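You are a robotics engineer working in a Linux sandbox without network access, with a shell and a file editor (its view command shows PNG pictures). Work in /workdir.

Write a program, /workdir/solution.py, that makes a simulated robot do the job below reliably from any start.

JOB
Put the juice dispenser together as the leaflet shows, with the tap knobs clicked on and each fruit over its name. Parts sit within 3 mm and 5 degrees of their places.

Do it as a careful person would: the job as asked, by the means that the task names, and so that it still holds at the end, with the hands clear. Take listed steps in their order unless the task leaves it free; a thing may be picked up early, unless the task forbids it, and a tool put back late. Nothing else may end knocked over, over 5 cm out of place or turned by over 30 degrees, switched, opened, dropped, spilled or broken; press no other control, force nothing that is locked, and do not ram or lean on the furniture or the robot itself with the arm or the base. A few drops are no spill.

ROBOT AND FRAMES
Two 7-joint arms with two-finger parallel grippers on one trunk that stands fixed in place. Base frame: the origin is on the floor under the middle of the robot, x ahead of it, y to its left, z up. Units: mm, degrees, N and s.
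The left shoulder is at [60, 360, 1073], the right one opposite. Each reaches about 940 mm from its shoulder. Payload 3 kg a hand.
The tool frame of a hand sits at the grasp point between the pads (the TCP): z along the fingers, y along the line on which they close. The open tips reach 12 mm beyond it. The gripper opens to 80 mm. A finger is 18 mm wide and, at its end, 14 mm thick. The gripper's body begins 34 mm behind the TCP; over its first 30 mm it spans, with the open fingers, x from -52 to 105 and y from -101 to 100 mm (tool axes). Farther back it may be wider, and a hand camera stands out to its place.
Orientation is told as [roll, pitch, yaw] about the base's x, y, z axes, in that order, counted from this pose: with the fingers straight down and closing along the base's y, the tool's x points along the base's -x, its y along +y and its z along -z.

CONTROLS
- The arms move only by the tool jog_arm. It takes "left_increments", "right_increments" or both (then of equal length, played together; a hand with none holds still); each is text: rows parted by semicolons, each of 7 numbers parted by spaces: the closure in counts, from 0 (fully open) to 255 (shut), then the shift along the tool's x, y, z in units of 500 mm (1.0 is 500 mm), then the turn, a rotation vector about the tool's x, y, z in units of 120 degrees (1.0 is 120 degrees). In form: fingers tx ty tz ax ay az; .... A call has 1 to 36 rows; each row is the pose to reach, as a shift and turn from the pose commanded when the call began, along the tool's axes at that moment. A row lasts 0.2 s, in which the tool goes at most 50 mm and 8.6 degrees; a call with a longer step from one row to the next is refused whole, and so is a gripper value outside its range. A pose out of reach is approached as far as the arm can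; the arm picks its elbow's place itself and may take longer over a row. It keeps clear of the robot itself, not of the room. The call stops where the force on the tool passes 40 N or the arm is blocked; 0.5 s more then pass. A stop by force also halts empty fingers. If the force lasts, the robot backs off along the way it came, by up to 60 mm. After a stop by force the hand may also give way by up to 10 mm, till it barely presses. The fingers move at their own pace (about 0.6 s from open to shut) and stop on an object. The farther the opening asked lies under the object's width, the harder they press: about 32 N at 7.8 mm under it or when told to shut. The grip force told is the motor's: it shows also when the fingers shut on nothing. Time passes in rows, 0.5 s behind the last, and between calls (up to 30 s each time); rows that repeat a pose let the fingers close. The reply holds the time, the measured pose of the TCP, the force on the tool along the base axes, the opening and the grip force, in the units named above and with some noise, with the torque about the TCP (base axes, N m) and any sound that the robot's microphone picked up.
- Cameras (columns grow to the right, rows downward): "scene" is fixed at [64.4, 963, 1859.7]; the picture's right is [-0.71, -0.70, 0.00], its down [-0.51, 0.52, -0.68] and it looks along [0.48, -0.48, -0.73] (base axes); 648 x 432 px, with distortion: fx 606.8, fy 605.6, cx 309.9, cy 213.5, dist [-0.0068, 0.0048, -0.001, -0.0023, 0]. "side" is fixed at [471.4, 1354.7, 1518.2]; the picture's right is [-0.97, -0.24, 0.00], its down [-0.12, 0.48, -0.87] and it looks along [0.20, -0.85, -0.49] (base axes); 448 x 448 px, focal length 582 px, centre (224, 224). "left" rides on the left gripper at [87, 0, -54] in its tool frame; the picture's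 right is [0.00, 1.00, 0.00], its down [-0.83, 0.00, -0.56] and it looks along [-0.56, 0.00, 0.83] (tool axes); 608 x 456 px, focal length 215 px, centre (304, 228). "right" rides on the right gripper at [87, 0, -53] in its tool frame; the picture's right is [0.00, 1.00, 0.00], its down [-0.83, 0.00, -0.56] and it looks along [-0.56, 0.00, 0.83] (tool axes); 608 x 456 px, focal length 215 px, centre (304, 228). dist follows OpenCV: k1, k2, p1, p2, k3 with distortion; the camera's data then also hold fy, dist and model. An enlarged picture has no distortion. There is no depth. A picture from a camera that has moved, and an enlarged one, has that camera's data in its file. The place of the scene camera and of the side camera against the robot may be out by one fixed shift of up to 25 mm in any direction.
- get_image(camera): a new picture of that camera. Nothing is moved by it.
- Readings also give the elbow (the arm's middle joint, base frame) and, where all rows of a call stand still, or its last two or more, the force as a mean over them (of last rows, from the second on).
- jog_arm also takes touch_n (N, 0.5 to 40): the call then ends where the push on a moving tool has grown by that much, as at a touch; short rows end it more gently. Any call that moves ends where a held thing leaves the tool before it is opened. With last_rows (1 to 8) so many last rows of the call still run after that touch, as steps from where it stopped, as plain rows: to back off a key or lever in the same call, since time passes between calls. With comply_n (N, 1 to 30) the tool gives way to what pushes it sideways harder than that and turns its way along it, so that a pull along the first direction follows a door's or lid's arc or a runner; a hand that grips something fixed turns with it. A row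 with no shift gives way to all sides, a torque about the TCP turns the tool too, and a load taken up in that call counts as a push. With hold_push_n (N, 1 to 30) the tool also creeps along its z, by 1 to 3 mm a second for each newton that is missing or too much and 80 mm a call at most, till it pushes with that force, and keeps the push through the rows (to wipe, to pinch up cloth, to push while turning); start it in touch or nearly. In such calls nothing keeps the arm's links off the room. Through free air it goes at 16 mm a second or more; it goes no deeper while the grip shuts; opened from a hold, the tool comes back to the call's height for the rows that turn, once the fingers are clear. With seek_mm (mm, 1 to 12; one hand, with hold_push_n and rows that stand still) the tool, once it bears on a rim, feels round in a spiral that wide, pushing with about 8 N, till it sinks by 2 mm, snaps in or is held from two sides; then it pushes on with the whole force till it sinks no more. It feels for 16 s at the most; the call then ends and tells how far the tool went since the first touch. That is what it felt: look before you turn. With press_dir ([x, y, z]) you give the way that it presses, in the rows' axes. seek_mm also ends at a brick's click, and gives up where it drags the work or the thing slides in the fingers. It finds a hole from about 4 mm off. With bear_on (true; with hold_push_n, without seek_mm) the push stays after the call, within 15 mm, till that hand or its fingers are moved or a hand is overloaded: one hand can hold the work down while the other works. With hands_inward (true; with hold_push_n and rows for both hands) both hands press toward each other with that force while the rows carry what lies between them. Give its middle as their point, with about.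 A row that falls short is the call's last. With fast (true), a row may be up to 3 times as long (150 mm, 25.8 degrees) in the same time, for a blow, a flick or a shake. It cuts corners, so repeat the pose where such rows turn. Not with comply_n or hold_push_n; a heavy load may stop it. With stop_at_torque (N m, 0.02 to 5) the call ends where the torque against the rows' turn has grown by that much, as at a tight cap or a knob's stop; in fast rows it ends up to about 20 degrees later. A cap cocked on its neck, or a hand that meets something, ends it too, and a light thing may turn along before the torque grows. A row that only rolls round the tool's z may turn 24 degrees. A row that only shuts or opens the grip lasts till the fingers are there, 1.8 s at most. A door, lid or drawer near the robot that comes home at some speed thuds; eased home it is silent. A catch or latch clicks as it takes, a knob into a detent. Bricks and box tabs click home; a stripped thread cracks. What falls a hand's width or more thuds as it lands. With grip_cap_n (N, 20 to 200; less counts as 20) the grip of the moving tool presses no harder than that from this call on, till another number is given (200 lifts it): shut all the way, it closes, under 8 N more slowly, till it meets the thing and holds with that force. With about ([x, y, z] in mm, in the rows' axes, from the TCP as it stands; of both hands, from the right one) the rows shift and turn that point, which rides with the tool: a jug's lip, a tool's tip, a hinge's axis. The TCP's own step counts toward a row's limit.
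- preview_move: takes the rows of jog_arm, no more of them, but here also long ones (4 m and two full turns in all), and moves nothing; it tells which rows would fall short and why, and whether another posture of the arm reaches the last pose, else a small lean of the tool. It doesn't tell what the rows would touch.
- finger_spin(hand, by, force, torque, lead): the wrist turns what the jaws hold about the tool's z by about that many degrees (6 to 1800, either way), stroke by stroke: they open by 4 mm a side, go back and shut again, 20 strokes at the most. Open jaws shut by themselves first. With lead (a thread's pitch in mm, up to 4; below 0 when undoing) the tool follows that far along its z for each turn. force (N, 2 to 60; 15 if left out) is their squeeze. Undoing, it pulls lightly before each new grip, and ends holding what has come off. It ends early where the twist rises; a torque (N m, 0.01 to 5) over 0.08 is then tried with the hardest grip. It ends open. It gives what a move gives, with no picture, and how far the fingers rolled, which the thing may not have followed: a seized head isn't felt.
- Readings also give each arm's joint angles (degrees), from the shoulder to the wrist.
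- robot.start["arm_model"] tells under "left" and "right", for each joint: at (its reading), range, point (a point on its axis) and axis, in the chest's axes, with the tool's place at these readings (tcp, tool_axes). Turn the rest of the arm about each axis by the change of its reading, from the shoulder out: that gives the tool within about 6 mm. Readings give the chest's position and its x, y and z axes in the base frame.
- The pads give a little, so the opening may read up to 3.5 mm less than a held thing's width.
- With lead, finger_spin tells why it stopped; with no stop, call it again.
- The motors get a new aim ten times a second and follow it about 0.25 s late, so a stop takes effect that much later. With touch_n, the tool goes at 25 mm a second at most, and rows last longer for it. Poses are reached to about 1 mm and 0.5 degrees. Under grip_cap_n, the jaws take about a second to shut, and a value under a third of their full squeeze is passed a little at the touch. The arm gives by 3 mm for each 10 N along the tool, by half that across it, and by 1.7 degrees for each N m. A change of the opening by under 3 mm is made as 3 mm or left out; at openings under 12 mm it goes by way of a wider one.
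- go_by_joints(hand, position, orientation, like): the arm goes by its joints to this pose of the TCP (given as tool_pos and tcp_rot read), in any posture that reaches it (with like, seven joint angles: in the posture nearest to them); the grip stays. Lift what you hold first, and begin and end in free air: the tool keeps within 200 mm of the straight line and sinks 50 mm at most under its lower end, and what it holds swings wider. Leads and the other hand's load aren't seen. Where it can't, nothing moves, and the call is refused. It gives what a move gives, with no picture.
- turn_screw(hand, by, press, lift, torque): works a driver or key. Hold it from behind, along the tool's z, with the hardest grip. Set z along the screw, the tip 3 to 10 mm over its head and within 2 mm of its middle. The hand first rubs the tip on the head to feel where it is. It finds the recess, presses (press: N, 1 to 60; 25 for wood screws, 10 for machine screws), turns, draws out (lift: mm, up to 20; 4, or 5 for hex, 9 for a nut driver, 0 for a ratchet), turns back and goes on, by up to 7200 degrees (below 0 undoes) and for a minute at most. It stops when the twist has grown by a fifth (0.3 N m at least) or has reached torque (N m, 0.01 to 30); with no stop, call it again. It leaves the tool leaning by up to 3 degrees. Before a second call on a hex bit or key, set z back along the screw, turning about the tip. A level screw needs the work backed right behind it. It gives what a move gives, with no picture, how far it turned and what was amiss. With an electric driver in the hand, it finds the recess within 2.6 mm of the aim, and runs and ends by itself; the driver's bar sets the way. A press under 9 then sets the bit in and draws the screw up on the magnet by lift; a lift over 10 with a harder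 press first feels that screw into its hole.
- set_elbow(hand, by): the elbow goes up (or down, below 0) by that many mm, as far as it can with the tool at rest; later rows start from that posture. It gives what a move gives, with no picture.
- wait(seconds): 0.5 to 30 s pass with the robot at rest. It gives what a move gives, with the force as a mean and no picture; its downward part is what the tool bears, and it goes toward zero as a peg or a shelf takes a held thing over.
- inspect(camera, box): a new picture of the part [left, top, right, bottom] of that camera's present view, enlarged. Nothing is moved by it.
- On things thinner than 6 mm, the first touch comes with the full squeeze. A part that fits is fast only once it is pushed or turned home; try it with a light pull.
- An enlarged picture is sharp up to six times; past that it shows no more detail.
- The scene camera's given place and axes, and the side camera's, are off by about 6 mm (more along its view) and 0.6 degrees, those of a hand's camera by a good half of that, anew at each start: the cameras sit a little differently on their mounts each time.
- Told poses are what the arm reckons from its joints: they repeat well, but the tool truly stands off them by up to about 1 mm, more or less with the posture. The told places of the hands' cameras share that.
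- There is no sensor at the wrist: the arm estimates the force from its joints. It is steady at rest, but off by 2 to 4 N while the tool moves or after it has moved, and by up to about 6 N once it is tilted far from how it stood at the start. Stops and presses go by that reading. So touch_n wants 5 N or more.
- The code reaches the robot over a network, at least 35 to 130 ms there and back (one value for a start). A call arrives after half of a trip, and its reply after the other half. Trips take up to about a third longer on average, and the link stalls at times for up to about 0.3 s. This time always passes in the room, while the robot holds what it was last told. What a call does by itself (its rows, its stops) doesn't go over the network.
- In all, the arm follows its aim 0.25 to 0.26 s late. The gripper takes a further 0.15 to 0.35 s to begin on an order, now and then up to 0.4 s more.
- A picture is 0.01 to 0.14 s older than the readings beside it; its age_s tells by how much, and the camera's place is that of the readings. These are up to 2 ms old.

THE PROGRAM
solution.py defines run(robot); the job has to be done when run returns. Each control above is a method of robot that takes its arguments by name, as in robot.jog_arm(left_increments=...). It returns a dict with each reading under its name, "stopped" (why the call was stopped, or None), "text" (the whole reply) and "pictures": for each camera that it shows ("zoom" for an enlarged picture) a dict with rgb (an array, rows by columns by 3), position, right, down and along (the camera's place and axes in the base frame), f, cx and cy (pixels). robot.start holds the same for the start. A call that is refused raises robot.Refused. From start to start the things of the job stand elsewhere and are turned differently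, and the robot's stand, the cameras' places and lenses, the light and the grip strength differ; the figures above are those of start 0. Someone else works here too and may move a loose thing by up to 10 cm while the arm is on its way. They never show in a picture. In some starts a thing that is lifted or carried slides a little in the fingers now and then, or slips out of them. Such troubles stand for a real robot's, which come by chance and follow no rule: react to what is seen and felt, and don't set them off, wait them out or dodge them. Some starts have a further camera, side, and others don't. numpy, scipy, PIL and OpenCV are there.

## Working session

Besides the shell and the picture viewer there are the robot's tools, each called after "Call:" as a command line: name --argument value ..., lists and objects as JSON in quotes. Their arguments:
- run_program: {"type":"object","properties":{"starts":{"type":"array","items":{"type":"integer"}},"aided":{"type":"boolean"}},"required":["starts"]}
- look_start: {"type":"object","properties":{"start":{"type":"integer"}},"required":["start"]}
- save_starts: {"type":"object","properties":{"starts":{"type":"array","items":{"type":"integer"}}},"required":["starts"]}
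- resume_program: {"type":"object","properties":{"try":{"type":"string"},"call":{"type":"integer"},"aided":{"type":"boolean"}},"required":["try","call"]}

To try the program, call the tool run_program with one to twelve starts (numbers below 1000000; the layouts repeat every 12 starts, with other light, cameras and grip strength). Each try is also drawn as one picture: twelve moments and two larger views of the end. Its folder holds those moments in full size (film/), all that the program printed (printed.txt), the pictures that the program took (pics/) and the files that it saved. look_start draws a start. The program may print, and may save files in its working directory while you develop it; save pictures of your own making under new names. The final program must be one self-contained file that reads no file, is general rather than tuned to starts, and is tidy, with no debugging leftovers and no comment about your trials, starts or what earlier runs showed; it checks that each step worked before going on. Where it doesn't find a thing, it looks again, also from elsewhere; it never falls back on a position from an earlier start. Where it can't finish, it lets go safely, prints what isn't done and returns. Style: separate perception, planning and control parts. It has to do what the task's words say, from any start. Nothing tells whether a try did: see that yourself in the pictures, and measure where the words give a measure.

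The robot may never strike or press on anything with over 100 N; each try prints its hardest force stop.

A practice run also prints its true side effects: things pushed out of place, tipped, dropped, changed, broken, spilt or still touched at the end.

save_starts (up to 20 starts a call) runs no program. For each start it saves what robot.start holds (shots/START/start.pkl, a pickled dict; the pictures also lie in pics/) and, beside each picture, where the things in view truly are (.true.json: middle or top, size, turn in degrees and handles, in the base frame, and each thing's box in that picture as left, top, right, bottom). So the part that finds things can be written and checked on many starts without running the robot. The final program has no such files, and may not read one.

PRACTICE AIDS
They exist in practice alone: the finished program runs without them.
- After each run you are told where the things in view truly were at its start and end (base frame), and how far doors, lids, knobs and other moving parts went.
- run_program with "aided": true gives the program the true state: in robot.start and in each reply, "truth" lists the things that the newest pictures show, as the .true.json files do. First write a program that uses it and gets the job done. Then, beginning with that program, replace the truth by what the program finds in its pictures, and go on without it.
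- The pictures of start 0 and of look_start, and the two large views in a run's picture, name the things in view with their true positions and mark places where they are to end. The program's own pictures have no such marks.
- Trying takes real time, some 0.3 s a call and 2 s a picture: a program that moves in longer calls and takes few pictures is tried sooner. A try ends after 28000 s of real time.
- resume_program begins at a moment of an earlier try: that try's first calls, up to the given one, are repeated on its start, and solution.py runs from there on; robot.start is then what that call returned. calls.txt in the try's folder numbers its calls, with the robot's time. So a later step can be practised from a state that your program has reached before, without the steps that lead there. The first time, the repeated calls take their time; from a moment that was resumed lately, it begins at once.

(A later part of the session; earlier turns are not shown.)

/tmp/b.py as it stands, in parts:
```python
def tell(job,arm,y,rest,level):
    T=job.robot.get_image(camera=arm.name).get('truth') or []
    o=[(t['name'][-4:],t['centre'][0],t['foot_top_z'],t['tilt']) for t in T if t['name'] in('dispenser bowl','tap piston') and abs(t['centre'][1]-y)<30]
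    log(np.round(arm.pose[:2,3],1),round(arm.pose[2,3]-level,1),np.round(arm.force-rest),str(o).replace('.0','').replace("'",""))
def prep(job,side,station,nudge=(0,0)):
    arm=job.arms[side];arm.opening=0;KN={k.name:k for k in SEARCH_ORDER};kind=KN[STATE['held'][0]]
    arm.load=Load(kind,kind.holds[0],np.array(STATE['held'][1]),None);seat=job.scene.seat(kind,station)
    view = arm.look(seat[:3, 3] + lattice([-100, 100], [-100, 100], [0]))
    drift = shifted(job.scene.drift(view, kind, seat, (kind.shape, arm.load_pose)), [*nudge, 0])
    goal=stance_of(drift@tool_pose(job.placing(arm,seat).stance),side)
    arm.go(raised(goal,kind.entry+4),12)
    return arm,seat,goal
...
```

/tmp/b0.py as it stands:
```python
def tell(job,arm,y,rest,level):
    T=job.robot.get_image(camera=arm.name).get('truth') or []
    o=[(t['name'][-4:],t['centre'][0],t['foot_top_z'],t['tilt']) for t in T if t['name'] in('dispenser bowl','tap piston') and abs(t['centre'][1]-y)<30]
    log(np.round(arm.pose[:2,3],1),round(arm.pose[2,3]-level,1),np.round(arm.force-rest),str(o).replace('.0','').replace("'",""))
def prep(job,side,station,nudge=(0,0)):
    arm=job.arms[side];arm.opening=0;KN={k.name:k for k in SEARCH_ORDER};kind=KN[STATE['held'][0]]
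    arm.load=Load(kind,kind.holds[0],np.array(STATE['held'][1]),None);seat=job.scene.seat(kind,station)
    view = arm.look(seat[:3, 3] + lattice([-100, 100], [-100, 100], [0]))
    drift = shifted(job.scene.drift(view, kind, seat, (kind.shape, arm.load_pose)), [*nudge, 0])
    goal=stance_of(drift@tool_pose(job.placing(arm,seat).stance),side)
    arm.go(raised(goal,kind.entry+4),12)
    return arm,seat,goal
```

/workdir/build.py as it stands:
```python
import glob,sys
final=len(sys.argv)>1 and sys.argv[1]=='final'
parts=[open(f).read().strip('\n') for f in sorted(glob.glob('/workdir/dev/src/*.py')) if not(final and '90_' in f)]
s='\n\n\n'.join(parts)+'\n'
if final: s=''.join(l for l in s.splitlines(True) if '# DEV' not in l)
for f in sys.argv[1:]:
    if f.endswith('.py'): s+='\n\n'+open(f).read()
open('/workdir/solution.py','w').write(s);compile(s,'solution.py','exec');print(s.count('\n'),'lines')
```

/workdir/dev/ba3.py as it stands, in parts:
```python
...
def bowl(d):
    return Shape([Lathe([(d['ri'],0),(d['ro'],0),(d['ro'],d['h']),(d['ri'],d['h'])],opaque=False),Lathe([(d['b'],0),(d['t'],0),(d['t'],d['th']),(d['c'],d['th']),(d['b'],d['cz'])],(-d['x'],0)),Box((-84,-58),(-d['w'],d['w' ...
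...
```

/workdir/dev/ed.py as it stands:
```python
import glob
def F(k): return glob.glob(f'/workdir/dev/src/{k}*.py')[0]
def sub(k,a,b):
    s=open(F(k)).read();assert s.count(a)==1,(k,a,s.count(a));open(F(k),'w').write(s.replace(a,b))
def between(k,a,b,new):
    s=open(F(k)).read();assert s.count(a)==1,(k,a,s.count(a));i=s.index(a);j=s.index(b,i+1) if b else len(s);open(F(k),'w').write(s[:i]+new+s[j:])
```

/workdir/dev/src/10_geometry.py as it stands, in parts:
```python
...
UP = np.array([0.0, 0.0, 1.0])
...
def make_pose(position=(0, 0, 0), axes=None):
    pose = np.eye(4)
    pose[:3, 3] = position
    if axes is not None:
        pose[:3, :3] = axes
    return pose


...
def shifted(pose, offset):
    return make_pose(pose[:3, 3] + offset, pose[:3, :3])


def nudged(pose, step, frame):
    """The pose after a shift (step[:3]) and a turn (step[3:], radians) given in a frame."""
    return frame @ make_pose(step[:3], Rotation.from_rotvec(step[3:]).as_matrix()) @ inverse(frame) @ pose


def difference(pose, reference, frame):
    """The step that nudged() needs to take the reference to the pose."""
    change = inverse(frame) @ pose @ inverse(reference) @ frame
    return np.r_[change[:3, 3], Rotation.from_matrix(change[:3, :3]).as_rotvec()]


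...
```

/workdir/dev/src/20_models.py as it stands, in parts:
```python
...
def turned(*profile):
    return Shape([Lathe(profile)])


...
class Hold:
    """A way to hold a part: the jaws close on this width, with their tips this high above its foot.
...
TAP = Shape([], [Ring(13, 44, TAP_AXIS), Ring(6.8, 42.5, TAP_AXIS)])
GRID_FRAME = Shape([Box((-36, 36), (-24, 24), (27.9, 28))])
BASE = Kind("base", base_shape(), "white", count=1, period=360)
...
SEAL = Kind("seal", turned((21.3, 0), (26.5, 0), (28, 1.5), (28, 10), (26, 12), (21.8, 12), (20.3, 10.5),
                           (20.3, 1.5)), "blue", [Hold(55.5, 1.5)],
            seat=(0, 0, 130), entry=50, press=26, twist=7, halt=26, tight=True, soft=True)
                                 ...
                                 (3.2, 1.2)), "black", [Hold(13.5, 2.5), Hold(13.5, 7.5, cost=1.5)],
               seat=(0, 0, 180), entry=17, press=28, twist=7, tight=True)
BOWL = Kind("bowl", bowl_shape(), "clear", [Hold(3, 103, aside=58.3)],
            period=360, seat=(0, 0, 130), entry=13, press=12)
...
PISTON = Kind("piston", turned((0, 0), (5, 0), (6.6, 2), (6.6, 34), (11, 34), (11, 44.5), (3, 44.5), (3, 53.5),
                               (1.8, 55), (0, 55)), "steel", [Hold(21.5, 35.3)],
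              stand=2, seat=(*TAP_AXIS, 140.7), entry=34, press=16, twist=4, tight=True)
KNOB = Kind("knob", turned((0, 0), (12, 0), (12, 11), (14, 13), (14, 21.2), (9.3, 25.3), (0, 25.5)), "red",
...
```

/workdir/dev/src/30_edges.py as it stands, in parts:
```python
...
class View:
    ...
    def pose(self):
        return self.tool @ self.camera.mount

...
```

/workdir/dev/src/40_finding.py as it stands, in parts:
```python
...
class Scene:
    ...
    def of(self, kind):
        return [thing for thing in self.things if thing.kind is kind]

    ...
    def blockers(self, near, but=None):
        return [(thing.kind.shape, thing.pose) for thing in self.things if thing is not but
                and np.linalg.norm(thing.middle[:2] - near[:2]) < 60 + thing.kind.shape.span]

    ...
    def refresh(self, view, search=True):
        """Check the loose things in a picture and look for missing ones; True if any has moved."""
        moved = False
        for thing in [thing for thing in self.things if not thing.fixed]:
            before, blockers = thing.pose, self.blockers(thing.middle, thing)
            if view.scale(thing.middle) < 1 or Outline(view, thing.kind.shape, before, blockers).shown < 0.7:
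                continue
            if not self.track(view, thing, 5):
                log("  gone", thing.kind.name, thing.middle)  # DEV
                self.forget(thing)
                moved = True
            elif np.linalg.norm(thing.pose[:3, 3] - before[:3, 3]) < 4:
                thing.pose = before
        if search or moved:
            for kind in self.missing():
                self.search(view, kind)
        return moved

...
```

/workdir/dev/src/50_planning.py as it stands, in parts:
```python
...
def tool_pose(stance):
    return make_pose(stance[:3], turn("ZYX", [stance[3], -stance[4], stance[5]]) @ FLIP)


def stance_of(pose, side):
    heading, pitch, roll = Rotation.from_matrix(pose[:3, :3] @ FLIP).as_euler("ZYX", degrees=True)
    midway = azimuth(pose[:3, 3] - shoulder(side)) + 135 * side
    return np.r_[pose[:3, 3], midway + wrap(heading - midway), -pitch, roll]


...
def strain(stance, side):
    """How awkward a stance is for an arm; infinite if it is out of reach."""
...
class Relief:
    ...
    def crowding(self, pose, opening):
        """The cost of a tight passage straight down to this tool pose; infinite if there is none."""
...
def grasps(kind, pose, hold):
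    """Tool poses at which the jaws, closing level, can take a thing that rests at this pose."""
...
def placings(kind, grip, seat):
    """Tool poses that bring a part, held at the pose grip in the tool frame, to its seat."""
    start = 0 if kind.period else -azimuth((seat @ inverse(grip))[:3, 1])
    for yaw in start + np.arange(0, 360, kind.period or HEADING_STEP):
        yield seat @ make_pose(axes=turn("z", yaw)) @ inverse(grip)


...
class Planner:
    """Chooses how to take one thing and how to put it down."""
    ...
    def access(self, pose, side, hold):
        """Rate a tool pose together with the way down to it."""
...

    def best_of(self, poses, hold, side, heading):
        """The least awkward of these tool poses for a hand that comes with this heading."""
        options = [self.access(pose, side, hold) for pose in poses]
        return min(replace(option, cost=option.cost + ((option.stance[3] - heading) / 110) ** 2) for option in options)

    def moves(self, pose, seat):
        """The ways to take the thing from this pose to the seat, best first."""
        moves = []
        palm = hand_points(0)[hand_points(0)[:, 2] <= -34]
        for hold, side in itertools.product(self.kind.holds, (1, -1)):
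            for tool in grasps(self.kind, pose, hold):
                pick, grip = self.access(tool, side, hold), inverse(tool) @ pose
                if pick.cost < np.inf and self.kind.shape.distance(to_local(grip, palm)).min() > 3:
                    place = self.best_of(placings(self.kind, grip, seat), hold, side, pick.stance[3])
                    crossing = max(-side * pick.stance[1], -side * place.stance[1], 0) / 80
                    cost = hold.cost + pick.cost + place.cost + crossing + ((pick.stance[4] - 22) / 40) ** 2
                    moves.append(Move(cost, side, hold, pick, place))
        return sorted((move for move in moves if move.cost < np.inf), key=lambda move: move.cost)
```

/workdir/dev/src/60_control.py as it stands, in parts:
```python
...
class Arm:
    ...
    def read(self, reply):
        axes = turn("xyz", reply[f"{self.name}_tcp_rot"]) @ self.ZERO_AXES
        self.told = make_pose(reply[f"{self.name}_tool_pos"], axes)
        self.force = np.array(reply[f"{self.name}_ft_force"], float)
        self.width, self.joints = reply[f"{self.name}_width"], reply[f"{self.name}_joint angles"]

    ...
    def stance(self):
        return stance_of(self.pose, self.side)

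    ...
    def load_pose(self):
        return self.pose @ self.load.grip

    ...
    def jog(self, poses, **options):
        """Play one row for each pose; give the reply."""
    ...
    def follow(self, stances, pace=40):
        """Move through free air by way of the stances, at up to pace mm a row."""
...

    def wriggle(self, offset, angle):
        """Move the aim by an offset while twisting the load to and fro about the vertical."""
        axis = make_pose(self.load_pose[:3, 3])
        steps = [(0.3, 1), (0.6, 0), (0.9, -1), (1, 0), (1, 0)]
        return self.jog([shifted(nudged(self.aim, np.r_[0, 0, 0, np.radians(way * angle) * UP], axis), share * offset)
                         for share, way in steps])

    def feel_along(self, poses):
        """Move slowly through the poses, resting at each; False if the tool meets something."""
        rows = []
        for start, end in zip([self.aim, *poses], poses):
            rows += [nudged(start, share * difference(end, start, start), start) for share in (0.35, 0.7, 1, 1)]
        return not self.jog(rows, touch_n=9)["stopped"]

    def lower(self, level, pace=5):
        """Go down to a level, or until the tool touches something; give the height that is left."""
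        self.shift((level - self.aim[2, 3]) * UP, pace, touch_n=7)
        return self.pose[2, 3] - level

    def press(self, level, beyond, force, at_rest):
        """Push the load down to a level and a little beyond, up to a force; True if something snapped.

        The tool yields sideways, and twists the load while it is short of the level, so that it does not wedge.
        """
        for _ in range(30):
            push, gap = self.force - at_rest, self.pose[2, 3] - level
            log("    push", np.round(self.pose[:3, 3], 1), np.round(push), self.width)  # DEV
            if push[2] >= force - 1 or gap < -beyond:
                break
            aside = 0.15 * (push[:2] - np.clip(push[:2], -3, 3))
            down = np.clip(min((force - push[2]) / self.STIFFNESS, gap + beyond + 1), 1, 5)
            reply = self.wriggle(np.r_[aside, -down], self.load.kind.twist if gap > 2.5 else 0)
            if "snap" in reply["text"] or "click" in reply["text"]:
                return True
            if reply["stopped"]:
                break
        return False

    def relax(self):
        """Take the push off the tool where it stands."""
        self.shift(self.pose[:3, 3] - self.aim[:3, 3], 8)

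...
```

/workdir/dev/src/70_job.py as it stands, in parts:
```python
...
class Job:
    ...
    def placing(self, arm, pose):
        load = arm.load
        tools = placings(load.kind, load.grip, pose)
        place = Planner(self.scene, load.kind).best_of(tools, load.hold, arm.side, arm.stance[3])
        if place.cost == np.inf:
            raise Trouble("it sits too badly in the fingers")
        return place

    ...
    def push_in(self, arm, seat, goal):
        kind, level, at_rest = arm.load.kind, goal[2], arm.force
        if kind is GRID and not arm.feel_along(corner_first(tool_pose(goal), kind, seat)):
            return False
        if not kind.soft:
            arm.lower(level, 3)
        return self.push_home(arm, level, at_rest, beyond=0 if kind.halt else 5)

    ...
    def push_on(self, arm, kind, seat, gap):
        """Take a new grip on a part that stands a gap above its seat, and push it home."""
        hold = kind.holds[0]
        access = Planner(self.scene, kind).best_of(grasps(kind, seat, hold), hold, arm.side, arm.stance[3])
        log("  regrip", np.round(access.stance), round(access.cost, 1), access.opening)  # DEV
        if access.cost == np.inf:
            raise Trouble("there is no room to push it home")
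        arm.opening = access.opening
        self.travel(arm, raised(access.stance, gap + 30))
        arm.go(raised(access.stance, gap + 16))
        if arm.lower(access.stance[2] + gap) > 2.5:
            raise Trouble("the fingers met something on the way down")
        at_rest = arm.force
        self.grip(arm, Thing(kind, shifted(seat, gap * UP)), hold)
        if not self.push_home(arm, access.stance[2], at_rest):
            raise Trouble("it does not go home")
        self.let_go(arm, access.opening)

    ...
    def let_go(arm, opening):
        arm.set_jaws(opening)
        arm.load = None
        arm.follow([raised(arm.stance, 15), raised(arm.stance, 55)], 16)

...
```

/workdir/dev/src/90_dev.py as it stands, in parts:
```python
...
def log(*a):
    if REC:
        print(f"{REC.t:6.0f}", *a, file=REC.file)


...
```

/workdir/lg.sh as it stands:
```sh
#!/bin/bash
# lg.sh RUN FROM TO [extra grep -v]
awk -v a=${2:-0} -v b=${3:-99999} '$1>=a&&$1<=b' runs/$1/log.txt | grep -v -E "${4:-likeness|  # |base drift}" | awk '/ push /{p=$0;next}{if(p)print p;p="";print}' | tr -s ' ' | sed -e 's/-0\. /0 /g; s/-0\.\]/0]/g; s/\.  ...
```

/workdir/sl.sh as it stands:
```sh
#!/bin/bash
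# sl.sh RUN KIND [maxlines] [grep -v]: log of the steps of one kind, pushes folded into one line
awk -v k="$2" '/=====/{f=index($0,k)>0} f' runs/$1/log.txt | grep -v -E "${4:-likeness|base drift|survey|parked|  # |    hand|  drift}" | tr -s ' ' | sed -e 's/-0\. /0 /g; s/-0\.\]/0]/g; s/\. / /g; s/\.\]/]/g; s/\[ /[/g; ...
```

```bash
cd /workdir && for r in 019_start0 019_start2 019_start7; do echo $r; grep -A3 -E "===== (piston|knob|bearing)" runs/$r/log.txt | grep -E "=====|move" | cut -c1-120; done; ./sl.sh 019_start2 piston 60 "likeness|hand|#|parked" | cut -c1-150
```

```text
019_start0
   382 ===== bearing 1
   390 move 1 [697. 595. 755. 240.  12.] 255.0 1.8 0 27.5
   436 ===== bearing -1
   443 move -1 [ 639. -385.  756.    0.   22.] 30.0 2.6 0 27.5
   643 ===== piston 1
   651 move 1 [712. 404. 791.   0.  22.] -15.0 0.5 0 35.5
   705 ===== piston -1
   711 move -1 [ 712. -206.  791.   15.   22.] 15.0 0.8 0 35.5
019_start2
   380 ===== bearing 1
   387 move 1 [657. 464. 755. 165. -10.] 165.0 2.0 0 27.5
   433 ===== bearing -1
   440 move -1 [ 570. -360.  756.    0.   12.] 15.0 1.5 0 27.5
   645 ===== piston 1
   651 move 1 [712. 305. 791.   0.  22.] -15.0 0.5 0 35.5
   695 ===== piston -1
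   702 move -1 [ 712. -305.  791.   -0.   22.] 15.0 0.5 0 35.5
   750 ===== knob 1
   757 move 1 [708. 204. 764. 120. -10.] 180.0 2.4 1 41.5
   793 ===== knob -1
   800 move -1 [ 705. -198.  764. -120.  -10.] -180.0 3.2 1 41.5
019_start7
   339 ===== bearing 1
   339 move 1 [740. 706. 756.  30.  12.] 15.0 1.7 0 27.5
   380 ===== bearing -1
   380 move 1 [ 597. -252.  757.  -45.   30.] -15.0 4.5 0 27.5
   582 ===== piston 1
   590 move 1 [712. 505. 791.  14.  22.] -0.0 0.4 0 35.5
   635 ===== piston -1
   635 move 1 [ 712. -105.  791.  -15.   22.] 0.0 2.0 0 35.5
   688 ===== knob 1
   688 move 1 [704. 400. 764.  90. -10.] 180.0 2.8 1 41.5
   724 ===== knob -1
   724 move 1 [707.   3. 765. 240. -20.] 195.0 3.2 1 41.5
 645 ===== piston 1
 651 move 1 [712 305 791 0 22] -15.0 0.5 0 35.5
 659 track d[-0.3 -0.2 0] r[0 0 0] | truth [0.2 0.4 0.4] tilt 0 yaw -90.0
 666 grip 20.7 [-1 39 2 115 -28 3 -152]
 672 base drift d[0.6 -0.3 0] r[0 0 0] 0.72
 672 drift d[0.2 0 0] r[0 0 0]
 676 above [6 23 19 112 -23 26 -154] | truth [-0.6 0.1 -0.3] tilt 0 yaw -105.0
   push 956.8:1,1,1 955.8:1,1,7 951:0,1,7 946:2,0,6 941.3:2,0,7 935.8:0,2,7 931.2:2,0,6 930.2:0,1,13 930:-1,2,17 w20.7
 691 gap -0.0 False
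 695 left d[-0.4 -1 0.3] r[-0.7 -0.3 0] [0.79 0.77] | truth [-0.6 -0.9 0.7] tilt 0 yaw -105.0
 695 ===== piston -1
 702 move -1 [712 -305 791 0 22] 15.0 0.5 0 35.5
 709 track d[-0.2 -0.2 0] r[0 0 0] 
 715 grip 20.7 [3 39 0 116 -20 3 -158]
 721 base drift d[0.4 -0.1 0] r[0 0 0] 0.67
 721 drift d[0.4 0.1 0] r[0 0 0]
 723 above [11 22 15 112 -20 26 -155] 
   push 957:0,1,0 956.7:-2,0,6 953.5:-1,0,10 950.4:-2,0,10 948.8:-3,-1,13 947.5:-4,-1,13 945.3:-2,-1,14 942.8:-3,-2,11 940.1:-3,-1,12 937.2:-1,0,10 93
 746 gap -0.9 False
 750 left d[0.1 -0.6 0] r[0 2.1 0] [0.86 0.85] 
```

```bash
cd /workdir && cp /tmp/b0.py /tmp/b.py && cat >> /tmp/b.py <<'E'
def trial(job):
    arm,seat,goal=prep(job,1,1);rest=arm.force;level=goal[2]
    P=Planner(job.scene,PISTON);axis=make_pose(seat[:3,3])
    for a in range(-30,61,10):
        p=nudged(tool_pose(goal),np.r_[0,0,0,0,0,np.radians(a)],axis);log(a,round(stance_of(p,1)[3]),P.relief.crowding(p,21),strain(stance_of(p,1),1))
    arm.follow([stance_of(nudged(arm.aim,np.r_[0,0,0,0,0,np.radians(15)],axis),1)]*2);rest=arm.force
    arm.lower(level,3)
    for k in range(16):
        tell(job,arm,172,rest,level);f=(arm.force-rest)[2]
        if arm.pose[2,3]<level+.5: break
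        d=np.clip((11-f)/1.7,0,5)
        steps=[(.125,.5),(.25,1),(.375,.5),(.5,0),(.625,-.5),(.75,-1),(.875,-.5),(1,0),(1,0)]
        arm.jog([shifted(nudged(arm.aim,np.r_[0,0,0,np.radians(way*15)*UP],axis),-share*d*UP) for share,way in steps])
    arm.relax();job.let_go(arm,35);tell(job,arm,172,rest,level)
E
grep -n "#" runs/019_start0/log.txt | awk -F: '{print $2}' | awk '$1>660 && $1<680'; tail -5 /tmp/res_.py | head -1; grep -n "^ *42[0-9]" runs/019_start0/calls.txt | cut -c1-100
```

```text
   661   # 77
   674   # 78
   674   # 79
        if arm.pose[2,3]<level+1: break
420:420 667.9 s jog_arm
421:421 669.2 s jog_arm
422:422 673.6 s jog_arm
423:423 673.6 s inspect
424:424 673.9 s inspect
425:425 675.7 s jog_arm
426:426 676.6 s jog_arm
427:427 677.6 s jog_arm
428:428 679.2 s jog_arm
429:429 680.7 s jog_arm
```

```bash
cd /workdir && python3 dev/res.py 019_start0 79 /tmp/b.py
```

```text
1781 lines
view 79 is call 424
```

Call:
resume_program --try "019_start0" --call 424 --aided true

```text
start 0: the program ran to its end; ended at 713 s after 34 calls; force stops 0; side effects: none; picture: runs/021_start0/film.png
truly, at the start (base frame, mm): drip pan middle [611.0, 303.0, 751.0], turned -87.0 degrees; drip grid middle [597.0, 377.0, 754.0], turned -91.0 degrees; bowl seal middle [592.0, 452.0, 746.0], turned -98.0 degrees; paddle bearing middle [697.0, 594.0, 748.0], turned -63.0 degrees; dispenser bowl middle [826.0, 340.0, 802.0], turned -90.0 degrees; stirring paddle middle [705.0, 503.0, 790.0], turned -95.0 degrees; bowl lid middle [843.0, 516.0, 756.0], turned -74.0 degrees; tap piston middle [713.0, 405.0, 769.0], turned -90.0 degrees; mango topper middle [757.0, -205.0, 787.0], turned -90.0 degrees; drip pan middle [625.0, -101.0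, 751.0], turned -108.0 degrees; drip grid middle [635.0, -201.0, 754.0], turned -76.0 degrees; bowl seal middle [645.0, -277.0, 746.0], turned -91.0 degrees; paddle bearing middle [640.0, -384.0, 748.0], turned -67.0 degrees; dispenser bowl middle [826.0, -140.0, 802.0], turned -90.0 degrees; stirring paddle middle [727.0, -309.0, 790.0], turned -94.0 degrees; bowl lid middle [852.0, -312.0, 756.0], turned -90.0 degrees
truly, at the end (base frame, mm): drip pan middle [660.0, 171.0, 757.0], turned -90.0 degrees; drip grid middle [660.0, 172.0, 764.0], turned -90.0 degrees; bowl seal middle [775.0, 172.0, 876.0], turned -98.0 degrees; dispenser bowl middle [751.0, 172.0, 932.0], turned -90.0 degrees; stirring paddle middle [775.0, 172.0, 939.0], turned -90.0 degrees; bowl lid middle [843.0, 516.0, 756.0], turned -74.0 degrees; tap piston middle [680.0, 171.0, 909.0], turned -91.0 degrees; mango topper middle [757.0, -205.0, 787.0], turned -90.0 degrees; drip pan middle [661.0, 28.0, 757.0], turned -90.0 degrees; drip grid middle [661.0, 29.0, 764.0], turned -90.0 degrees; bowl seal middle [775.0, 28.0, 876.0], turned -77.0 degrees; dispenser bowl middle [751.0, 28.0, 932.0], turned -89.0 degrees; stirring paddle middle [776.0, 27.0, 939.0], turned -90.0 degrees; bowl lid middle [852.0, -312.0, 756.0], turned -90.0 degrees; tap piston middle [713.0, -205.0, 769.0], turned -90.0 degrees; lime topper middle [757.0, 405.0, 783.0], turned -90.0 degrees
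```

```bash
cd /workdir && cat runs/021_start0/log.txt | cut -c1-140
```

```text
     0   # 0
     0   base drift d[0.7 0.  0.1] r[-0.   0.  -0.1] 0.68
   677 -30 -45 inf inf
   677 -20 -35 1.2 inf
   677 -10 -25 0.4 0.33978424214010583
   677 0 -15 0.0 0.0008399459022284919
   677 10 -5 0.0 0.0419572282653883
   677 20 5 0.0 0.127357717536494
   677 30 15 0.0 0.22299166322297842
   677 40 25 0.4 0.2996276392952017
   677 50 35 1.2 0.3433473986480889
   677 60 45 inf 0.35395006500997866
   680     ! stopped in row 6 (left hand): the force on the tool changed by as much as was asked; the commanded p ["stopped in row 6 (left h
   680 [679.  172.5] 30.1 [ 2.  1. -2.] [(bowl, 751, [870, 996], 0), (ston, 680, [911, 966], 1)]
   682 [678.8 171.6] 28.2 [-0. -0.  3.] [(bowl, 751, [870, 995], 0), (ston, 680, [909, 964], 0)]
   685 [679.1 171.3] 25.2 [-1. -1.  6.] [(bowl, 751, [870, 996], 0), (ston, 681, [906, 961], 1)]
   687 [679.3 171.2] 22.2 [-0. -2.  6.] [(bowl, 750, [870, 997], 1), (ston, 680, [903, 958], 1)]
   690 [679.1 171.4] 19.5 [-2.  0.  6.] [(bowl, 750, [869, 998], 1), (ston, 680, [900, 955], 2)]
   692 [679.2 171.2] 16.7 [1. 0. 6.] [(bowl, 750, [869, 998], 1), (ston, 680, [897, 953], 2)]
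   694 [679.2 171.2] 13.8 [-1.  0.  8.] [(bowl, 750, [869, 998], 1), (ston, 680, [894, 950], 2)]
   697 [679.3 171.5] 11.5 [-2. -1.  6.] [(bowl, 750, [869, 997], 1), (ston, 680, [892, 948], 2)]
   699 [679.1 171.5] 8.7 [ 0. -0.  6.] [(bowl, 750, [870, 997], 1), (ston, 680, [889, 945], 2)]
   702 [679.3 171.3] 6.2 [ 2. -2.  7.] [(bowl, 751, [870, 996], 1), (ston, 680, [886, 942], 1)]
   704 [679.  171.3] 3.4 [-0. -1.  7.] [(bowl, 751, [870, 996], 0), (ston, 680, [884, 939], 1)]
   707 [679.2 171.3] 0.6 [ 1. -1.  8.] [(bowl, 751, [870, 996], 0), (ston, 680, [881, 937], 1)]
   709 [679.1 171.4] 0.0 [-2.  1. 10.] [(bowl, 751, [870, 997], 1), (ston, 680, [881, 936], 0)]
   713 [678.7 171.7] 56.2 [ 1. -1. -2.] [(bowl, 751, [870, 995], 0), (ston, 680, [881, 936], 0)]
```

```bash
cd /workdir; ./lg.sh 019_start2 305 345 | cut -c1-220 | head -30; echo; ./sl.sh 019_start2 knob 40 "likeness|hand|#|parked|drift" | cut -c1-220;  ./sl.sh 019_start7 knob 40 "likeness|hand|#|parked|drift" | cut -c1-220; for s in 0 2 7 11; do ./sl.sh 019_start$s bearing 40 | grep -E "push|gap|left" | cut -c1-200; done
```

```text
 308 parked 1 [-33 17 9 94 -3 68 -158]
 308 move -1 [637 -380 755 0 12] -0.0 0.9 0 69.5
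 319 track d[-0.7 0 0] r[0 0 0] | truth [0.9 0 0.4] tilt 0 yaw -99.0
 325 ! stopped in row 1 (right hand): the force on the tool passed its limit at 40 N (the readings are from ['stopped in row 1 (right hand): the force on the tool passed its limit at 40 N (t
 325 grip 40.5 [-14 37 9 125 -26 7 -163]
 331 hand 0.95 d[0 -0.1 0.5] r[0 -0.1 0]
 331 hand 0.95 d[0 -0.1 0.6] r[0 -0.1 0]
 331 hand 0.95 d[0.2 -0.1 0.5] r[0 0 0]
 331 in hand d[0 -0.1 0.5] r[0 -0.1 0] | truth [0.2 0.1 0.5] tilt 0 yaw -99.0
 331 drift d[1.1 0 0] r[0 0 0]
 336 above [9 44 18 78 -22 50 -146] | truth [2.2 0 -0.6] tilt 1 yaw -94.0

 750 ===== knob 1
 757 move 1 [708 204 764 120 -10] 180.0 2.4 1 41.5
 766 track d[-0.1 -0.6 0] r[0 0 0] 
 772 grip 26.5 [7 45 6 103 7 26 -55]
 782 above [30 25 -4 102 -3 43 28] 
   push 951.1:0,0,2 950.7:-1,1,10 950.2:-4,2,18 w26.9
 789 ! None ['heard: snap']
 789 gap 0.2 True
 793 left d[-0.4 -1 0.5] r[0 0.1 0] [0.96 1] 
 793 ===== knob -1
 800 move -1 [705 -198 764 -120 -10] -180.0 3.2 1 41.5
 808 track d[0.1 -0.6 0] r[0 0 0] 
 815 grip 26.5 [12 44 1 103 14 27 -59]
 824 above [36 26 -12 102 1 44 25] 
   push 952.2:2,0,0 951.8:0,-1,8 951.3:-3,-1,15 w26.5
 831 ! None ['heard: snap']
 831 gap -0.0 True
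 835 left d[0.1 0.7 0.3] r[0 0.1 0] [0.97 1] 
 688 ===== knob 1
 688 move 1 [704 400 764 90 -10] 180.0 2.8 1 41.5
 696 track d[-0.8 -0.1 0] r[0 0 0] 
 702 grip 26.9 [-19 45 14 103 0 35 -98]
 713 above [1 16 8 117 -6 37 13] 
   push 951.7:0,1,2 951.2:-3,0,10 950.7:-5,2,18 w26.9
 720 ! None ['heard: snap']
 720 gap 0.0 True
 724 left d[-0.5 -1.1 0.4] r[-0.1 0.2 0] [0.97 1] 
 724 ===== knob -1
 724 move 1 [707 3 765 240 -20] 195.0 3.2 1 41.5
 732 track d[0.7 0.7 0] r[0 0 0] 
 738 grip 26.7 [33 60 -1 72 -24 52 108]
 747 above [12 20 9 115 -21 28 37] 
   push 952.9:-1,1,1 952.4:-2,2,9 w26.7
 752 ! None ['heard: snap']
 752 gap 0.3 True
 757 left d[-1 -1.7 0.2] r[-0.2 0.3 0] [0.96 1] 
   push 946.1:0,0,2 945.4:-1,0,9 943.4:2,-1,12 941.1:0,-1,17 937.1:-2,0,18 935.2:-4,0,22 934.6:-6,0,27 934.5:-7,0,28 w13.0
 432 gap -0.7 False
 436 left d[0.8 0.1 -0.1] r[0 0.2 0] [0.95 0.95] | truth [1.4 0.6 0.7] tilt 0 yaw -50.0
   push 949.2:1,-1,4 947.1:-1,-1,7 945:0,-1,11 943.2:-2,-2,14 941.1:-4,-3,21 937.6:-5,-4,22 935.2:-2,-2,23 935.2:-4,-3,27 935.1:-2,-4,28 w13.3
 479 gap -1.1 False
 483 left d[1.4 -0.1 0.3] r[0.6 -1.6 0] [0.92 0.97] | truth [0.5 0.6 0.7] tilt 0 yaw -37.0
   push 946.6:-1,0,0 945.8:0,-1,8 944:-1,0,12 942:-1,2,17 939.2:-2,3,19 935.5:-4,2,22 935.5:-6,3,26 935.5:-7,3,28 w13.3
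 428 gap -0.1 False
 433 left d[0.9 -0.4 -0.2] r[0.1 0.2 0] [0.93 0.97] | truth [0.4 0 0.4] tilt 0 yaw -76.0
   push 947:1,0,0 946.3:-3,-2,8 944.5:-4,-3,13 942.6:-4,-2,17 939.3:-4,-1,20 935.3:-4,-2,21 935.3:-6,-3,26 935.3:-5,-4,28 w12.6
 478 gap -0.7 False
 482 left d[1 -0.6 -0.1] r[-0.3 -0.3 0] [0.92 1] | truth [0.2 0 0.4] tilt 0 yaw -112.0
   push 948.6:0,-1,1 946.5:-2,2,6 944.2:-4,3,13 941.9:-6,1,16 938.3:-2,1,18 934.7:-1,2,22 934.6:-3,3,28 w13.1
 376 gap -1.2 False
 380 left d[1.1 -0.4 0] r[-0.5 -0.2 0] [0.91 1] | truth [0.6 0.1 0.4] tilt 0 yaw -133.0
   push 949.9:0,0,1 947.6:0,0,2 945.7:1,-2,7 943.4:2,1,13 939.2:0,0,15 936.3:-2,2,18 936.1:-3,2,26 936.1:-3,2,28 w12.6
 422 gap -1.1 False
 427 left d[0.3 -0.9 0.2] r[-0.6 0.7 0] [0.93 0.94] | truth [0.1 0.1 0.4] tilt 1 yaw -19.0
   push 946.4:0,0,0 945.6:-3,1,6 943.9:-4,2,11 941.4:-4,1,14 937.4:-4,5,16 935.5:-6,4,21 935.5:-6,3,27 w12.6
 428 gap -0.0 False
 432 left d[1.1 -0.5 -0.2] r[0 -1.9 0] [0.94 1] | truth [1.4 0.3 0.5] tilt 0 yaw -133.0
   push 945.6:-1,2,-3 945.4:1,2,4 944.1:-1,3,9 942.2:-3,0,14 939:-4,0,16 935.9:-2,1,18 935.9:-4,-1,25 935.9:-5,-1,28 w12.6
 473 gap -0.1 False
 478 left d[1 -0.6 -0.3] r[-0.5 0.6 0] [0.93 0.97] | truth [0.2 0.3 0.5] tilt 0 yaw -152.0
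```

```bash
cd /workdir && cat dev/p1.py dev/rv.py sl.sh lg.sh; ls runs | tr '\n' ' '; du -sh runs; df -h /workdir | tail -1
```

```text
exec(open('/workdir/dev/c4.py').read())
for s in map(int,sys.argv[1:]):
    sc=Scene(make_pose([775,Y0[s],740]));T=truths(s);print('start',s,len(T))
    sc.things+=[Thing(K[n],p,n=='block') for n,p in T]+[Thing(KNOB,make_pose([703,Y0[s]+k*207,740])) for k in(1,-1)]
    for kind,st in [(k,st) for k in LEAFLET for st in(1,-1)]+[(MANGO,1),(LIME,-1)]:
        t=time.time();L=[t for t in sc.of(kind) if not t.fixed];seat=sc.seat(kind,st)
        if L:
            th=max(L,key=lambda t:st*t.pose[1,3]);P=Planner(sc,kind,th);M=P.moves(th.pose,shifted(seat,kind.halt*UP));sc.things.remove(th)
            if M and M[0].cost<3.5: pass
            elif M: m=M[0];print(kind.name.ljust(9),st,'n',len(M),'arm',m.side,m.pick.stance[3:5].round(),m.place.stance[3].round(),kind.holds.index(m.hold),'cost %.1f'%m.cost,[(P.relief.crowding(tool_pose(x.stance),x.opening),x.opening,round(stretch(x.stance,m.side))) for x in(m.pick,m.place)],'%.1fs'%(time.time()-t))
            else: print(kind.name,st,'NONE')
        if kind.halt: a=P.best_of(grasps(kind,seat,kind.holds[0]),kind.holds[0],M[0].side,M[0].place.stance[3]);print('   regrip',M[0].side,a.stance[3:5].round(),round(a.cost,1))
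        sc.things.append(Thing(kind,seat,True))
exec(open('/workdir/dev/dv.py').read())
KN={k.name:k for k in SEARCH_ORDER+[BASE]}
import functools
@functools.lru_cache(maxsize=3)
def recs(run):
    out=[]
    with open(f'/workdir/runs/{run}/views.pkl','rb') as f:
        try:
            while 1: out.append(pickle.load(f))
        except Exception: pass
    return out
def RV(run,i):
    d=recs(run)[i];p=dict(d['picture'],rgb=cv2.imdecode(d['picture']['rgb'],1))
    v=View(p,Camera(d['mount'],d['grey']),d['tool'][:3,3],d['opening']);v.tool=d['tool'];v.meta=p;v.rec=d;v.truth=d['truth']
    if d['things']:
        v.scene=Scene(d['things'][0][1]);v.scene.things=[Thing(KN[n],q,f) for n,q,f in d['things']]
    v.held=Thing(KN[d['held'][0]],d['held'][1]) if d['held'] else None
    return v
def over(v):
    it=[(t.kind.shape,t.pose) for t in getattr(v,'scene',Scene(np.eye(4))).things]
    if v.held: it.append((v.held.kind.shape,v.tool@v.held.pose))
    im=v.meta['rgb'].copy()
    for sh,pose in it:
        o=Outline(v,sh,pose,[b for b in it if b[1] is not pose])
        for p,f in zip(o.pixels,o.outer): cv2.circle(im,(int(p[0]*8),int(p[1]*8)),6,(255,0,255) if f else (0,255,255),-1,cv2.LINE_AA,3)
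    return im
if sys.argv[0].endswith('rv.py'):
    ims=[];raw='raw' in sys.argv
    for a in sys.argv[1:]:
        if a=='raw': continue
        if '_' in a: run=a;continue
        v=RV(run,int(a));im=v.meta['rgb'].copy() if raw else over(v);cv2.putText(im,a,(4,20),0,.7,(255,255,255),2);ims.append(im)
    mont(ims,min(len(ims),2 if len(ims) in(2,4) else 3 if len(ims)<10 else 4),size=(1500,1150))
def crop(v,shape,p,n=360,over=True,pad=1.25,blockers=()):
    px=v.project(to_world(p,shape.skin(10.)));c=(px.min(0)+px.max(0))/2;r=np.ptp(px,axis=0).max()/2*pad;k=n/2/r
    im=cv2.warpAffine(v.meta['rgb'],np.array([[k,0,n/2-k*c[0]],[0,k,n/2-k*c[1]]]),(n,n),flags=cv2.INTER_CUBIC)
    if over:
        o=Outline(v,shape,p,blockers)
        for q,f in zip((o.pixels-c)*k+n/2,o.outer): cv2.circle(im,(int(q[0]*8),int(q[1]*8)),6,(255,0,255) if f else (0,255,255),-1,cv2.LINE_AA,3)
    return im
def fixm(v):
    m=v.camera.mount;v.camera.mount=nudged(m,np.r_[.63,0,.82,0,np.radians(-.15),0],make_pose(m[:3,3]));return v
#!/bin/bash
# sl.sh RUN KIND [maxlines] [grep -v]: log of the steps of one kind, pushes folded into one line
awk -v k="$2" '/=====/{f=index($0,k)>0} f' runs/$1/log.txt | grep -v -E "${4:-likeness|base drift|survey|parked|  # |    hand|  drift}" | tr -s ' ' | sed -e 's/-0\. /0 /g; s/-0\.\]/0]/g; s/\. / /g; s/\.\]/]/g; s/\[ /[/g; s/ \]/]/g; s/stopped in row .* changed by as much.*/touch/; s/stopped in row .*left the tool.*/LEFT TOOL/' | awk '/ push /{gsub(/[][]/,"");p=p" "$5":"$6","$7","$8;w=$9;next}{if(p)print "   push"p" w"w;p="";print substr($0,1,150)}' | head -${3:-40}
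#!/bin/bash
# lg.sh RUN FROM TO [extra grep -v]
awk -v a=${2:-0} -v b=${3:-99999} '$1>=a&&$1<=b' runs/$1/log.txt | grep -v -E "${4:-likeness|  # |base drift}" | awk '/ push /{p=$0;next}{if(p)print p;p="";print}' | tr -s ' ' | sed -e 's/-0\. /0 /g; s/-0\.\]/0]/g; s/\. / /g; s/\.\]/]/g; s/\[ /[/g; s/ \]/]/g; s/stopped in row .* changed by as much.*/touch/' | cut -c1-190
002_start0 003_start0 004_start0 005_start1 005_start2 005_start4 006_start10 006_start2 006_start4 007_start2 008_start2 008_start4 009_start1 009_start2 010_start2 011_start0 011_start1 011_start11 011_start3 011_start5 011_start6 011_start7 011_start8 012_start0 012_start2 012_start7 013_start0 013_start11 013_start2 013_start4 013_start7 013_start9 014_start0 014_start11 014_start2 014_start7 014_start9 015_start7 016_start7 017_start7 018_start7 019_start0 019_start11 019_start2 019_start7 020_start0 021_start0 1.9G	runs
/dev/vda        252G  3.3G   78G   5% /
```

```bash
cd /workdir && for k in "drip pan" "drip grid" seal bearing bowl paddle piston knob lid mango lime; do echo -n "$k: "; for r in runs/019_*; do awk -v k="$k" '/=====/{f=index($0,k)>0} f&&/  left d/' $r/log.txt | sed -E 's/.*r\[[^]]*\] \[([0-9.]*) *([0-9.]*) *\].*/\1\/\2/' | tr '\n' ' '; done; echo; done
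cat > /tmp/e.py <<'E'
exec(open('/workdir/dev/ed.py').read())
sub('10','''def difference(pose, reference, frame):''','''def spun(pose, point, angle):
    """The pose turned about the vertical through a point."""
    return nudged(pose, np.r_[0, 0, 0, np.radians(angle) * UP], make_pose(point))


def difference(pose, reference, frame):''')
sub('20','[Hold(55.5, 1.5)]','[Hold(55.5, 2.3)]')
sub('20','entry=17, press=28, twist=7, tight=True','entry=17, press=28, twist=15, tight=True')
sub('20','entry=34, press=16, twist=4, tight=True','entry=34, press=10, twist=22, tight=True')
sub('20','''GRID_FRAME =''','''BOWL_HULL = turned((0, 0), (61, 0), (61, 125), (0, 125))
GRID_FRAME =''')
sub('40','''            before, blockers = thing.pose, self.blockers(thing.middle, thing)
''','''            before, blockers = thing.pose, self.blockers(thing.middle, thing)
            blockers += [(BOWL_HULL, bowl.pose) for bowl in self.of(BOWL) if bowl is not thing]
''')
between('50','    def best_of(','    def moves(','''    def twisting(self, pose, side, hold, seat):
        """Rate a tool pose at a seat together with the twist that the part gets there."""
        options = [self.access(spun(pose, seat[:3, 3], way * self.kind.twist), side, hold) for way in (0, 1, -1)]
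        return replace(options[0], cost=np.mean([option.cost for option in options]))

    def best_of(self, poses, seat, hold, side, heading):
        """The least awkward of these tool poses at a seat, for a hand that comes with this heading."""
        options = [self.twisting(pose, side, hold, seat) for pose in poses]
        return min(replace(option, cost=option.cost + ((option.stance[3] - heading) / 110) ** 2) for option in options)

''')
sub('50','self.best_of(placings(self.kind, grip, seat), hold,','self.best_of(placings(self.kind, grip, seat), seat, hold,')
sub('70','best_of(tools, load.hold,','best_of(tools, pose, load.hold,')
sub('70','best_of(grasps(kind, seat, hold), hold,','best_of(grasps(kind, seat, hold), seat, hold,')
between('60','    def wriggle(','    def feel_along(','''    def wriggle(self, drop, angle):
        """Lower the aim while twisting the load to and fro about the vertical."""
        shares = np.linspace(0, 1, 4 * int(angle // 8) + 5)[1:]
        angles = np.interp(shares, [0, 0.25, 0.75, 1], [0, angle, -angle, 0])
        rows = [shifted(spun(self.aim, self.load_pose[:3, 3], a), -s * drop * UP) for s, a in zip(shares, angles)]
        return self.jog(rows + rows[-1:])

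''')
between('60','    def press(','    def relax(','''    def press(self, level, beyond, force, at_rest):
        """Push the load down to a level and a little beyond, up to a force; True if something snapped.

        Twisting it while it is short of the level lets a tight part slide under a lighter push.
        """
        last_gap = np.inf
        for _ in range(40):
            push, gap = self.force[2] - at_rest, self.pose[2, 3] - level
            log("    push", np.round(self.pose[:3, 3], 1), np.round(self.force - at_rest * UP), self.width)  # DEV
            twist = self.load.kind.twist if gap > 1.5 else 0
            if gap < -beyond or (push >= force - 2 and (not twist or gap > last_gap - 0.4)):
                break
            drop = np.clip(min((force - push) / self.STIFFNESS, gap + beyond + 1), 0, 5)
            reply, last_gap = self.wriggle(drop, twist), gap
            if "snap" in reply["text"] or "click" in reply["text"]:
                return True
            if reply["stopped"]:
                break
        return False

''')
sub('70','goal[2], arm.force\n','goal[2], arm.force[2]\n')
sub('70','at_rest = arm.force\n','at_rest = arm.force[2]\n')
E
python3 /tmp/e.py && python3 build.py && sed -i 's/kind.holds\[0\]),kind.holds\[0\],M/kind.holds[0]),seat,kind.holds[0],M/' dev/p1.py && (time python3 dev/p1.py 0 1 2 3 4 5 > /tmp/p1a.txt & python3 dev/p1.py 6 7 8 9 10 11 > /tmp/p1b.txt; wait) 2>&1 | grep real; cat /tmp/p1a.txt /tmp/p1b.txt | grep -v "regrip.* [0-2]\.[0-9]$" | cut -c1-150
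```

```text
drip pan: 0.83/0.92 0.92/0.91 0.95/0.91 0.94/0.91 0.98/0.91 1./0.91 0.91/0.91 0.9/0.92 
drip grid: 0.95/0.89 0.35/0.99 0.74/0.99 0.4/0.88 0.42/0.99 0.58/0.99 0.86/0.9 0.95/0.9 
seal: 0.86/0.49 0.88/0.5 0.9/0.46 0.91/0.48 0.92/0.51 0.91/0.51 0.92/0.5 0.92/0.49 
bearing: 0.95/0.95 0.92/0.97 0.94/1. 0.93/0.97 0.93/0.97 0.92/1. 0.91/1. 0.93/0.94 
bowl: 0.72/0.67 0.79/0.65 0.82/0.65 0.76/0.69 0.75/0.66 0.81/0.68 0.86/0.62 
paddle: 0.79/1. 0.8/0.96 0.82/1. 0.8/1. 0.82/1. 0.83/1. 
piston: 0.33/0.77 0.08/0.83 0.79/0.77 0.86/0.85 0.77/0.79 0.81/0.81 
knob: 0.96/1. 0.97/1. 0.97/1. 0.96/1. 
lid: 0.79/0.83 0.77/0.84 0.95/0.84 0.97/0.81 
mango: 0.84/1. 0.79/1. 
lime: 0.95/1. 0.95/1. 
1754 lines
real	3m26.909s
start 0 20
drip pan  1 n 9 arm 1 [183. -10.] 180.0 3 cost 4.1 [(0.0, 16.5, 440), (0.4, 16.5, 516)] 1.3s
   regrip 1 [ 0. 38.] 8.0
   regrip -1 [30. 44.] 7.9
mango     1 n 15 arm -1 [15. 44.] 30.0 0 cost 9.2 [(0.0, 50.0, 539), (0.0, 50.0, 685)] 1.4s
start 1 20
   regrip 1 [ 0. 38.] 8.0
   regrip -1 [-0. 38.] 8.0
start 2 20
   regrip 1 [ 0. 38.] 8.0
   regrip -1 [-0. 38.] 8.1
start 3 20
   regrip 1 [ 0. 38.] 8.0
   regrip -1 [30. 44.] 7.9
mango     1 n 15 arm -1 [15. 44.] 30.0 0 cost 9.2 [(0.0, 50.0, 539), (0.0, 50.0, 685)] 1.5s
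start 4 20
drip pan  1 n 32 arm 1 [161. -10.] 180.0 1 cost 3.9 [(1.2, 64.0, 448), (0.4, 70.0, 546)] 1.5s
   regrip 1 [ 0. 38.] 8.0
   regrip -1 [-0. 38.] 8.1
start 5 20
drip pan  1 n 7 arm 1 [180. -10.] 180.0 3 cost 4.1 [(0.0, 16.5, 458), (0.4, 16.5, 516)] 1.0s
drip pan  -1 n 34 arm -1 [-173.  -10.] -180.0 1 cost 4.3 [(1.2, 64.0, 484), (0.4, 70.0, 597)] 1.7s
   regrip 1 [ 0. 38.] 8.0
   regrip -1 [30. 44.] 7.9
mango     1 n 15 arm -1 [15. 44.] 30.0 0 cost 9.2 [(0.0, 50.0, 539), (0.0, 50.0, 685)] 1.5s
start 6 20
drip pan  1 n 12 arm 1 [181. -10.] 180.0 3 cost 4.1 [(0.0, 16.5, 437), (0.4, 16.5, 516)] 1.2s
   regrip 1 [ 0. 38.] 8.0
   regrip -1 [30. 44.] 7.9
mango     1 n 15 arm -1 [15. 44.] 30.0 0 cost 9.2 [(0.0, 50.0, 539), (0.0, 50.0, 685)] 1.5s
start 7 20
drip pan  1 n 7 arm 1 [182. -10.] 180.0 3 cost 4.0 [(0.0, 16.5, 440), (0.4, 16.5, 489)] 1.0s
drip pan  -1 n 14 arm 1 [180. -10.] 180.0 3 cost 4.1 [(0.0, 16.5, 551), (0.4, 16.5, 513)] 1.4s
   regrip 1 [ 0. 38.] 7.8
   regrip 1 [45. 50.] 5.7
bearing   -1 n 158 arm 1 [-43.  30.] -0.0 0 cost 4.8 [(0.0, 27.5, 660), (1.2, 27.5, 575)] 3.4s
paddle    -1 n 5 arm -1 [-72.  38.] 0.0 0 cost 9.1 [(0.0, 27.5, 586), (3.0, 27.5, 686)] 0.8s
lid       1 n 12 arm 1 [26. 38.] 0.0 0 cost 4.1 [(0.0, 43.5, 708), (0.0, 43.5, 525)] 1.0s
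start 8 20
drip pan  1 n 6 arm 1 [164. -10.] 180.0 3 cost 4.1 [(0.0, 16.5, 435), (0.4, 16.5, 516)] 1.1s
   regrip 1 [ 0. 38.] 8.0
   regrip -1 [30. 44.] 7.9
bearing   -1 n 117 arm -1 [-139.  -20.] -150.0 0 cost 3.5 [(0.0, 27.5, 540), (1.2, 27.5, 660)] 2.3s
mango     1 n 15 arm -1 [15. 44.] 30.0 0 cost 9.2 [(0.0, 50.0, 539), (0.0, 50.0, 685)] 1.4s
start 9 20
drip pan  -1 n 41 arm -1 [-174.  -10.] -180.0 1 cost 4.3 [(1.2, 64.0, 483), (0.4, 70.0, 597)] 1.7s
   regrip 1 [ 0. 38.] 8.0
   regrip -1 [30. 44.] 7.9
mango     1 n 15 arm -1 [15. 44.] 30.0 0 cost 9.2 [(0.0, 50.0, 539), (0.0, 50.0, 685)] 1.5s
start 10 20
drip pan  1 n 12 arm 1 [177. -10.] 180.0 3 cost 4.1 [(0.0, 16.5, 486), (0.4, 16.5, 558)] 1.1s
drip pan  -1 n 30 arm -1 [-180.  -10.] -180.0 3 cost 4.1 [(0.0, 16.5, 475), (0.4, 16.5, 558)] 1.6s
   regrip 1 [ 0. 38.] 8.0
   regrip -1 [-0. 38.] 8.0
start 11 20
   regrip 1 [270.  50.] 4.7
   regrip -1 [30. 44.] 7.9
bearing   -1 n 8 arm -1 [-101.  -20.] -150.0 0 cost 10.7 [(7.0, 27.5, 543), (1.2, 27.5, 660)] 1.6s
mango     1 n 15 arm -1 [15. 44.] 30.0 0 cost 9.2 [(0.0, 50.0, 539), (0.0, 50.0, 685)] 1.5s
```

```bash
cd /workdir && grep -h regrip runs/019_*/log.txt | tr -s ' '; for r in 0 2 7 11; do awk '/=====/{f=index($0,"drip grid")>0} f&&/  #/{n=$3} f&&/  left d/{print n, $0}' runs/019_start$r/log.txt | tr -s ' '; done
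```

```text
 278 regrip [773. 172. 886. -15. 44. -0.] 8.9 69.5
 354 regrip [773. 26. 886. 30. 44. -0.] 7.4 69.5
 275 regrip [773. 170. 886. 45. 44. 0.] 9.0 69.5
 353 regrip [773. 27. 886. 30. 44. 0.] 7.4 69.5
 274 regrip [773. 73. 886. -15. 44. 0.] 8.2 69.5
 353 regrip [773. -73. 886. 15. 44. 0.] 8.2 69.5
 240 regrip [772. 272. 886. 0. 44. 0.] 9.1 69.5
 313 regrip [773. 128. 886. -15. 44. -0.] 8.4 69.5
30 184 left d[ 0.3 -0.1 -0.6] r[-0. 0.1 -0.1] [0.95 0.89] | truth [0.4 0.6 0.7] tilt 0 yaw -90.0
35 229 left d[-3.9 0.4 2.9] r[-0.2 2. -0.1] [0.35 0.99] | truth [1.5 1.6 0.7] tilt 0 yaw -90.0
29 180 left d[-3.9 -0.4 3. ] r[-0.3 1.9 -0.1] [0.42 0.99] | truth [ 0.4 -0.9 0.4] tilt 0 yaw -90.0
34 226 left d[-4.5 0.1 2.7] r[-0.2 1.8 0.2] [0.58 0.99] | truth [0.2 1.1 0.4] tilt 0 yaw -90.0
29 163 left d[ 0.7 0.1 -0.9] r[-0. 0. -0.6] [0.86 0.9 ] | truth [1.6 0.5 0.4] tilt 0 yaw -91.0
34 198 left d[ 1.5 -0.6 -0.7] r[-0.1 0.1 -0.2] [0.95 0.9 ] | truth [ 2.1 -0.5 0.4] tilt 0 yaw -90.0
29 181 left d[-3.8 -0.4 2.5] r[ 0.3 1.8 -0.1] [0.74 0.99] | truth [ 0.4 -1.5 0.5] tilt 0 yaw -90.0
34 226 left d[ 0.5 0.4 -0.6] r[-0.1 0.1 -0.1] [0.4 0.88] | truth [0.2 0.5 0.5] tilt 0 yaw -90.0
```

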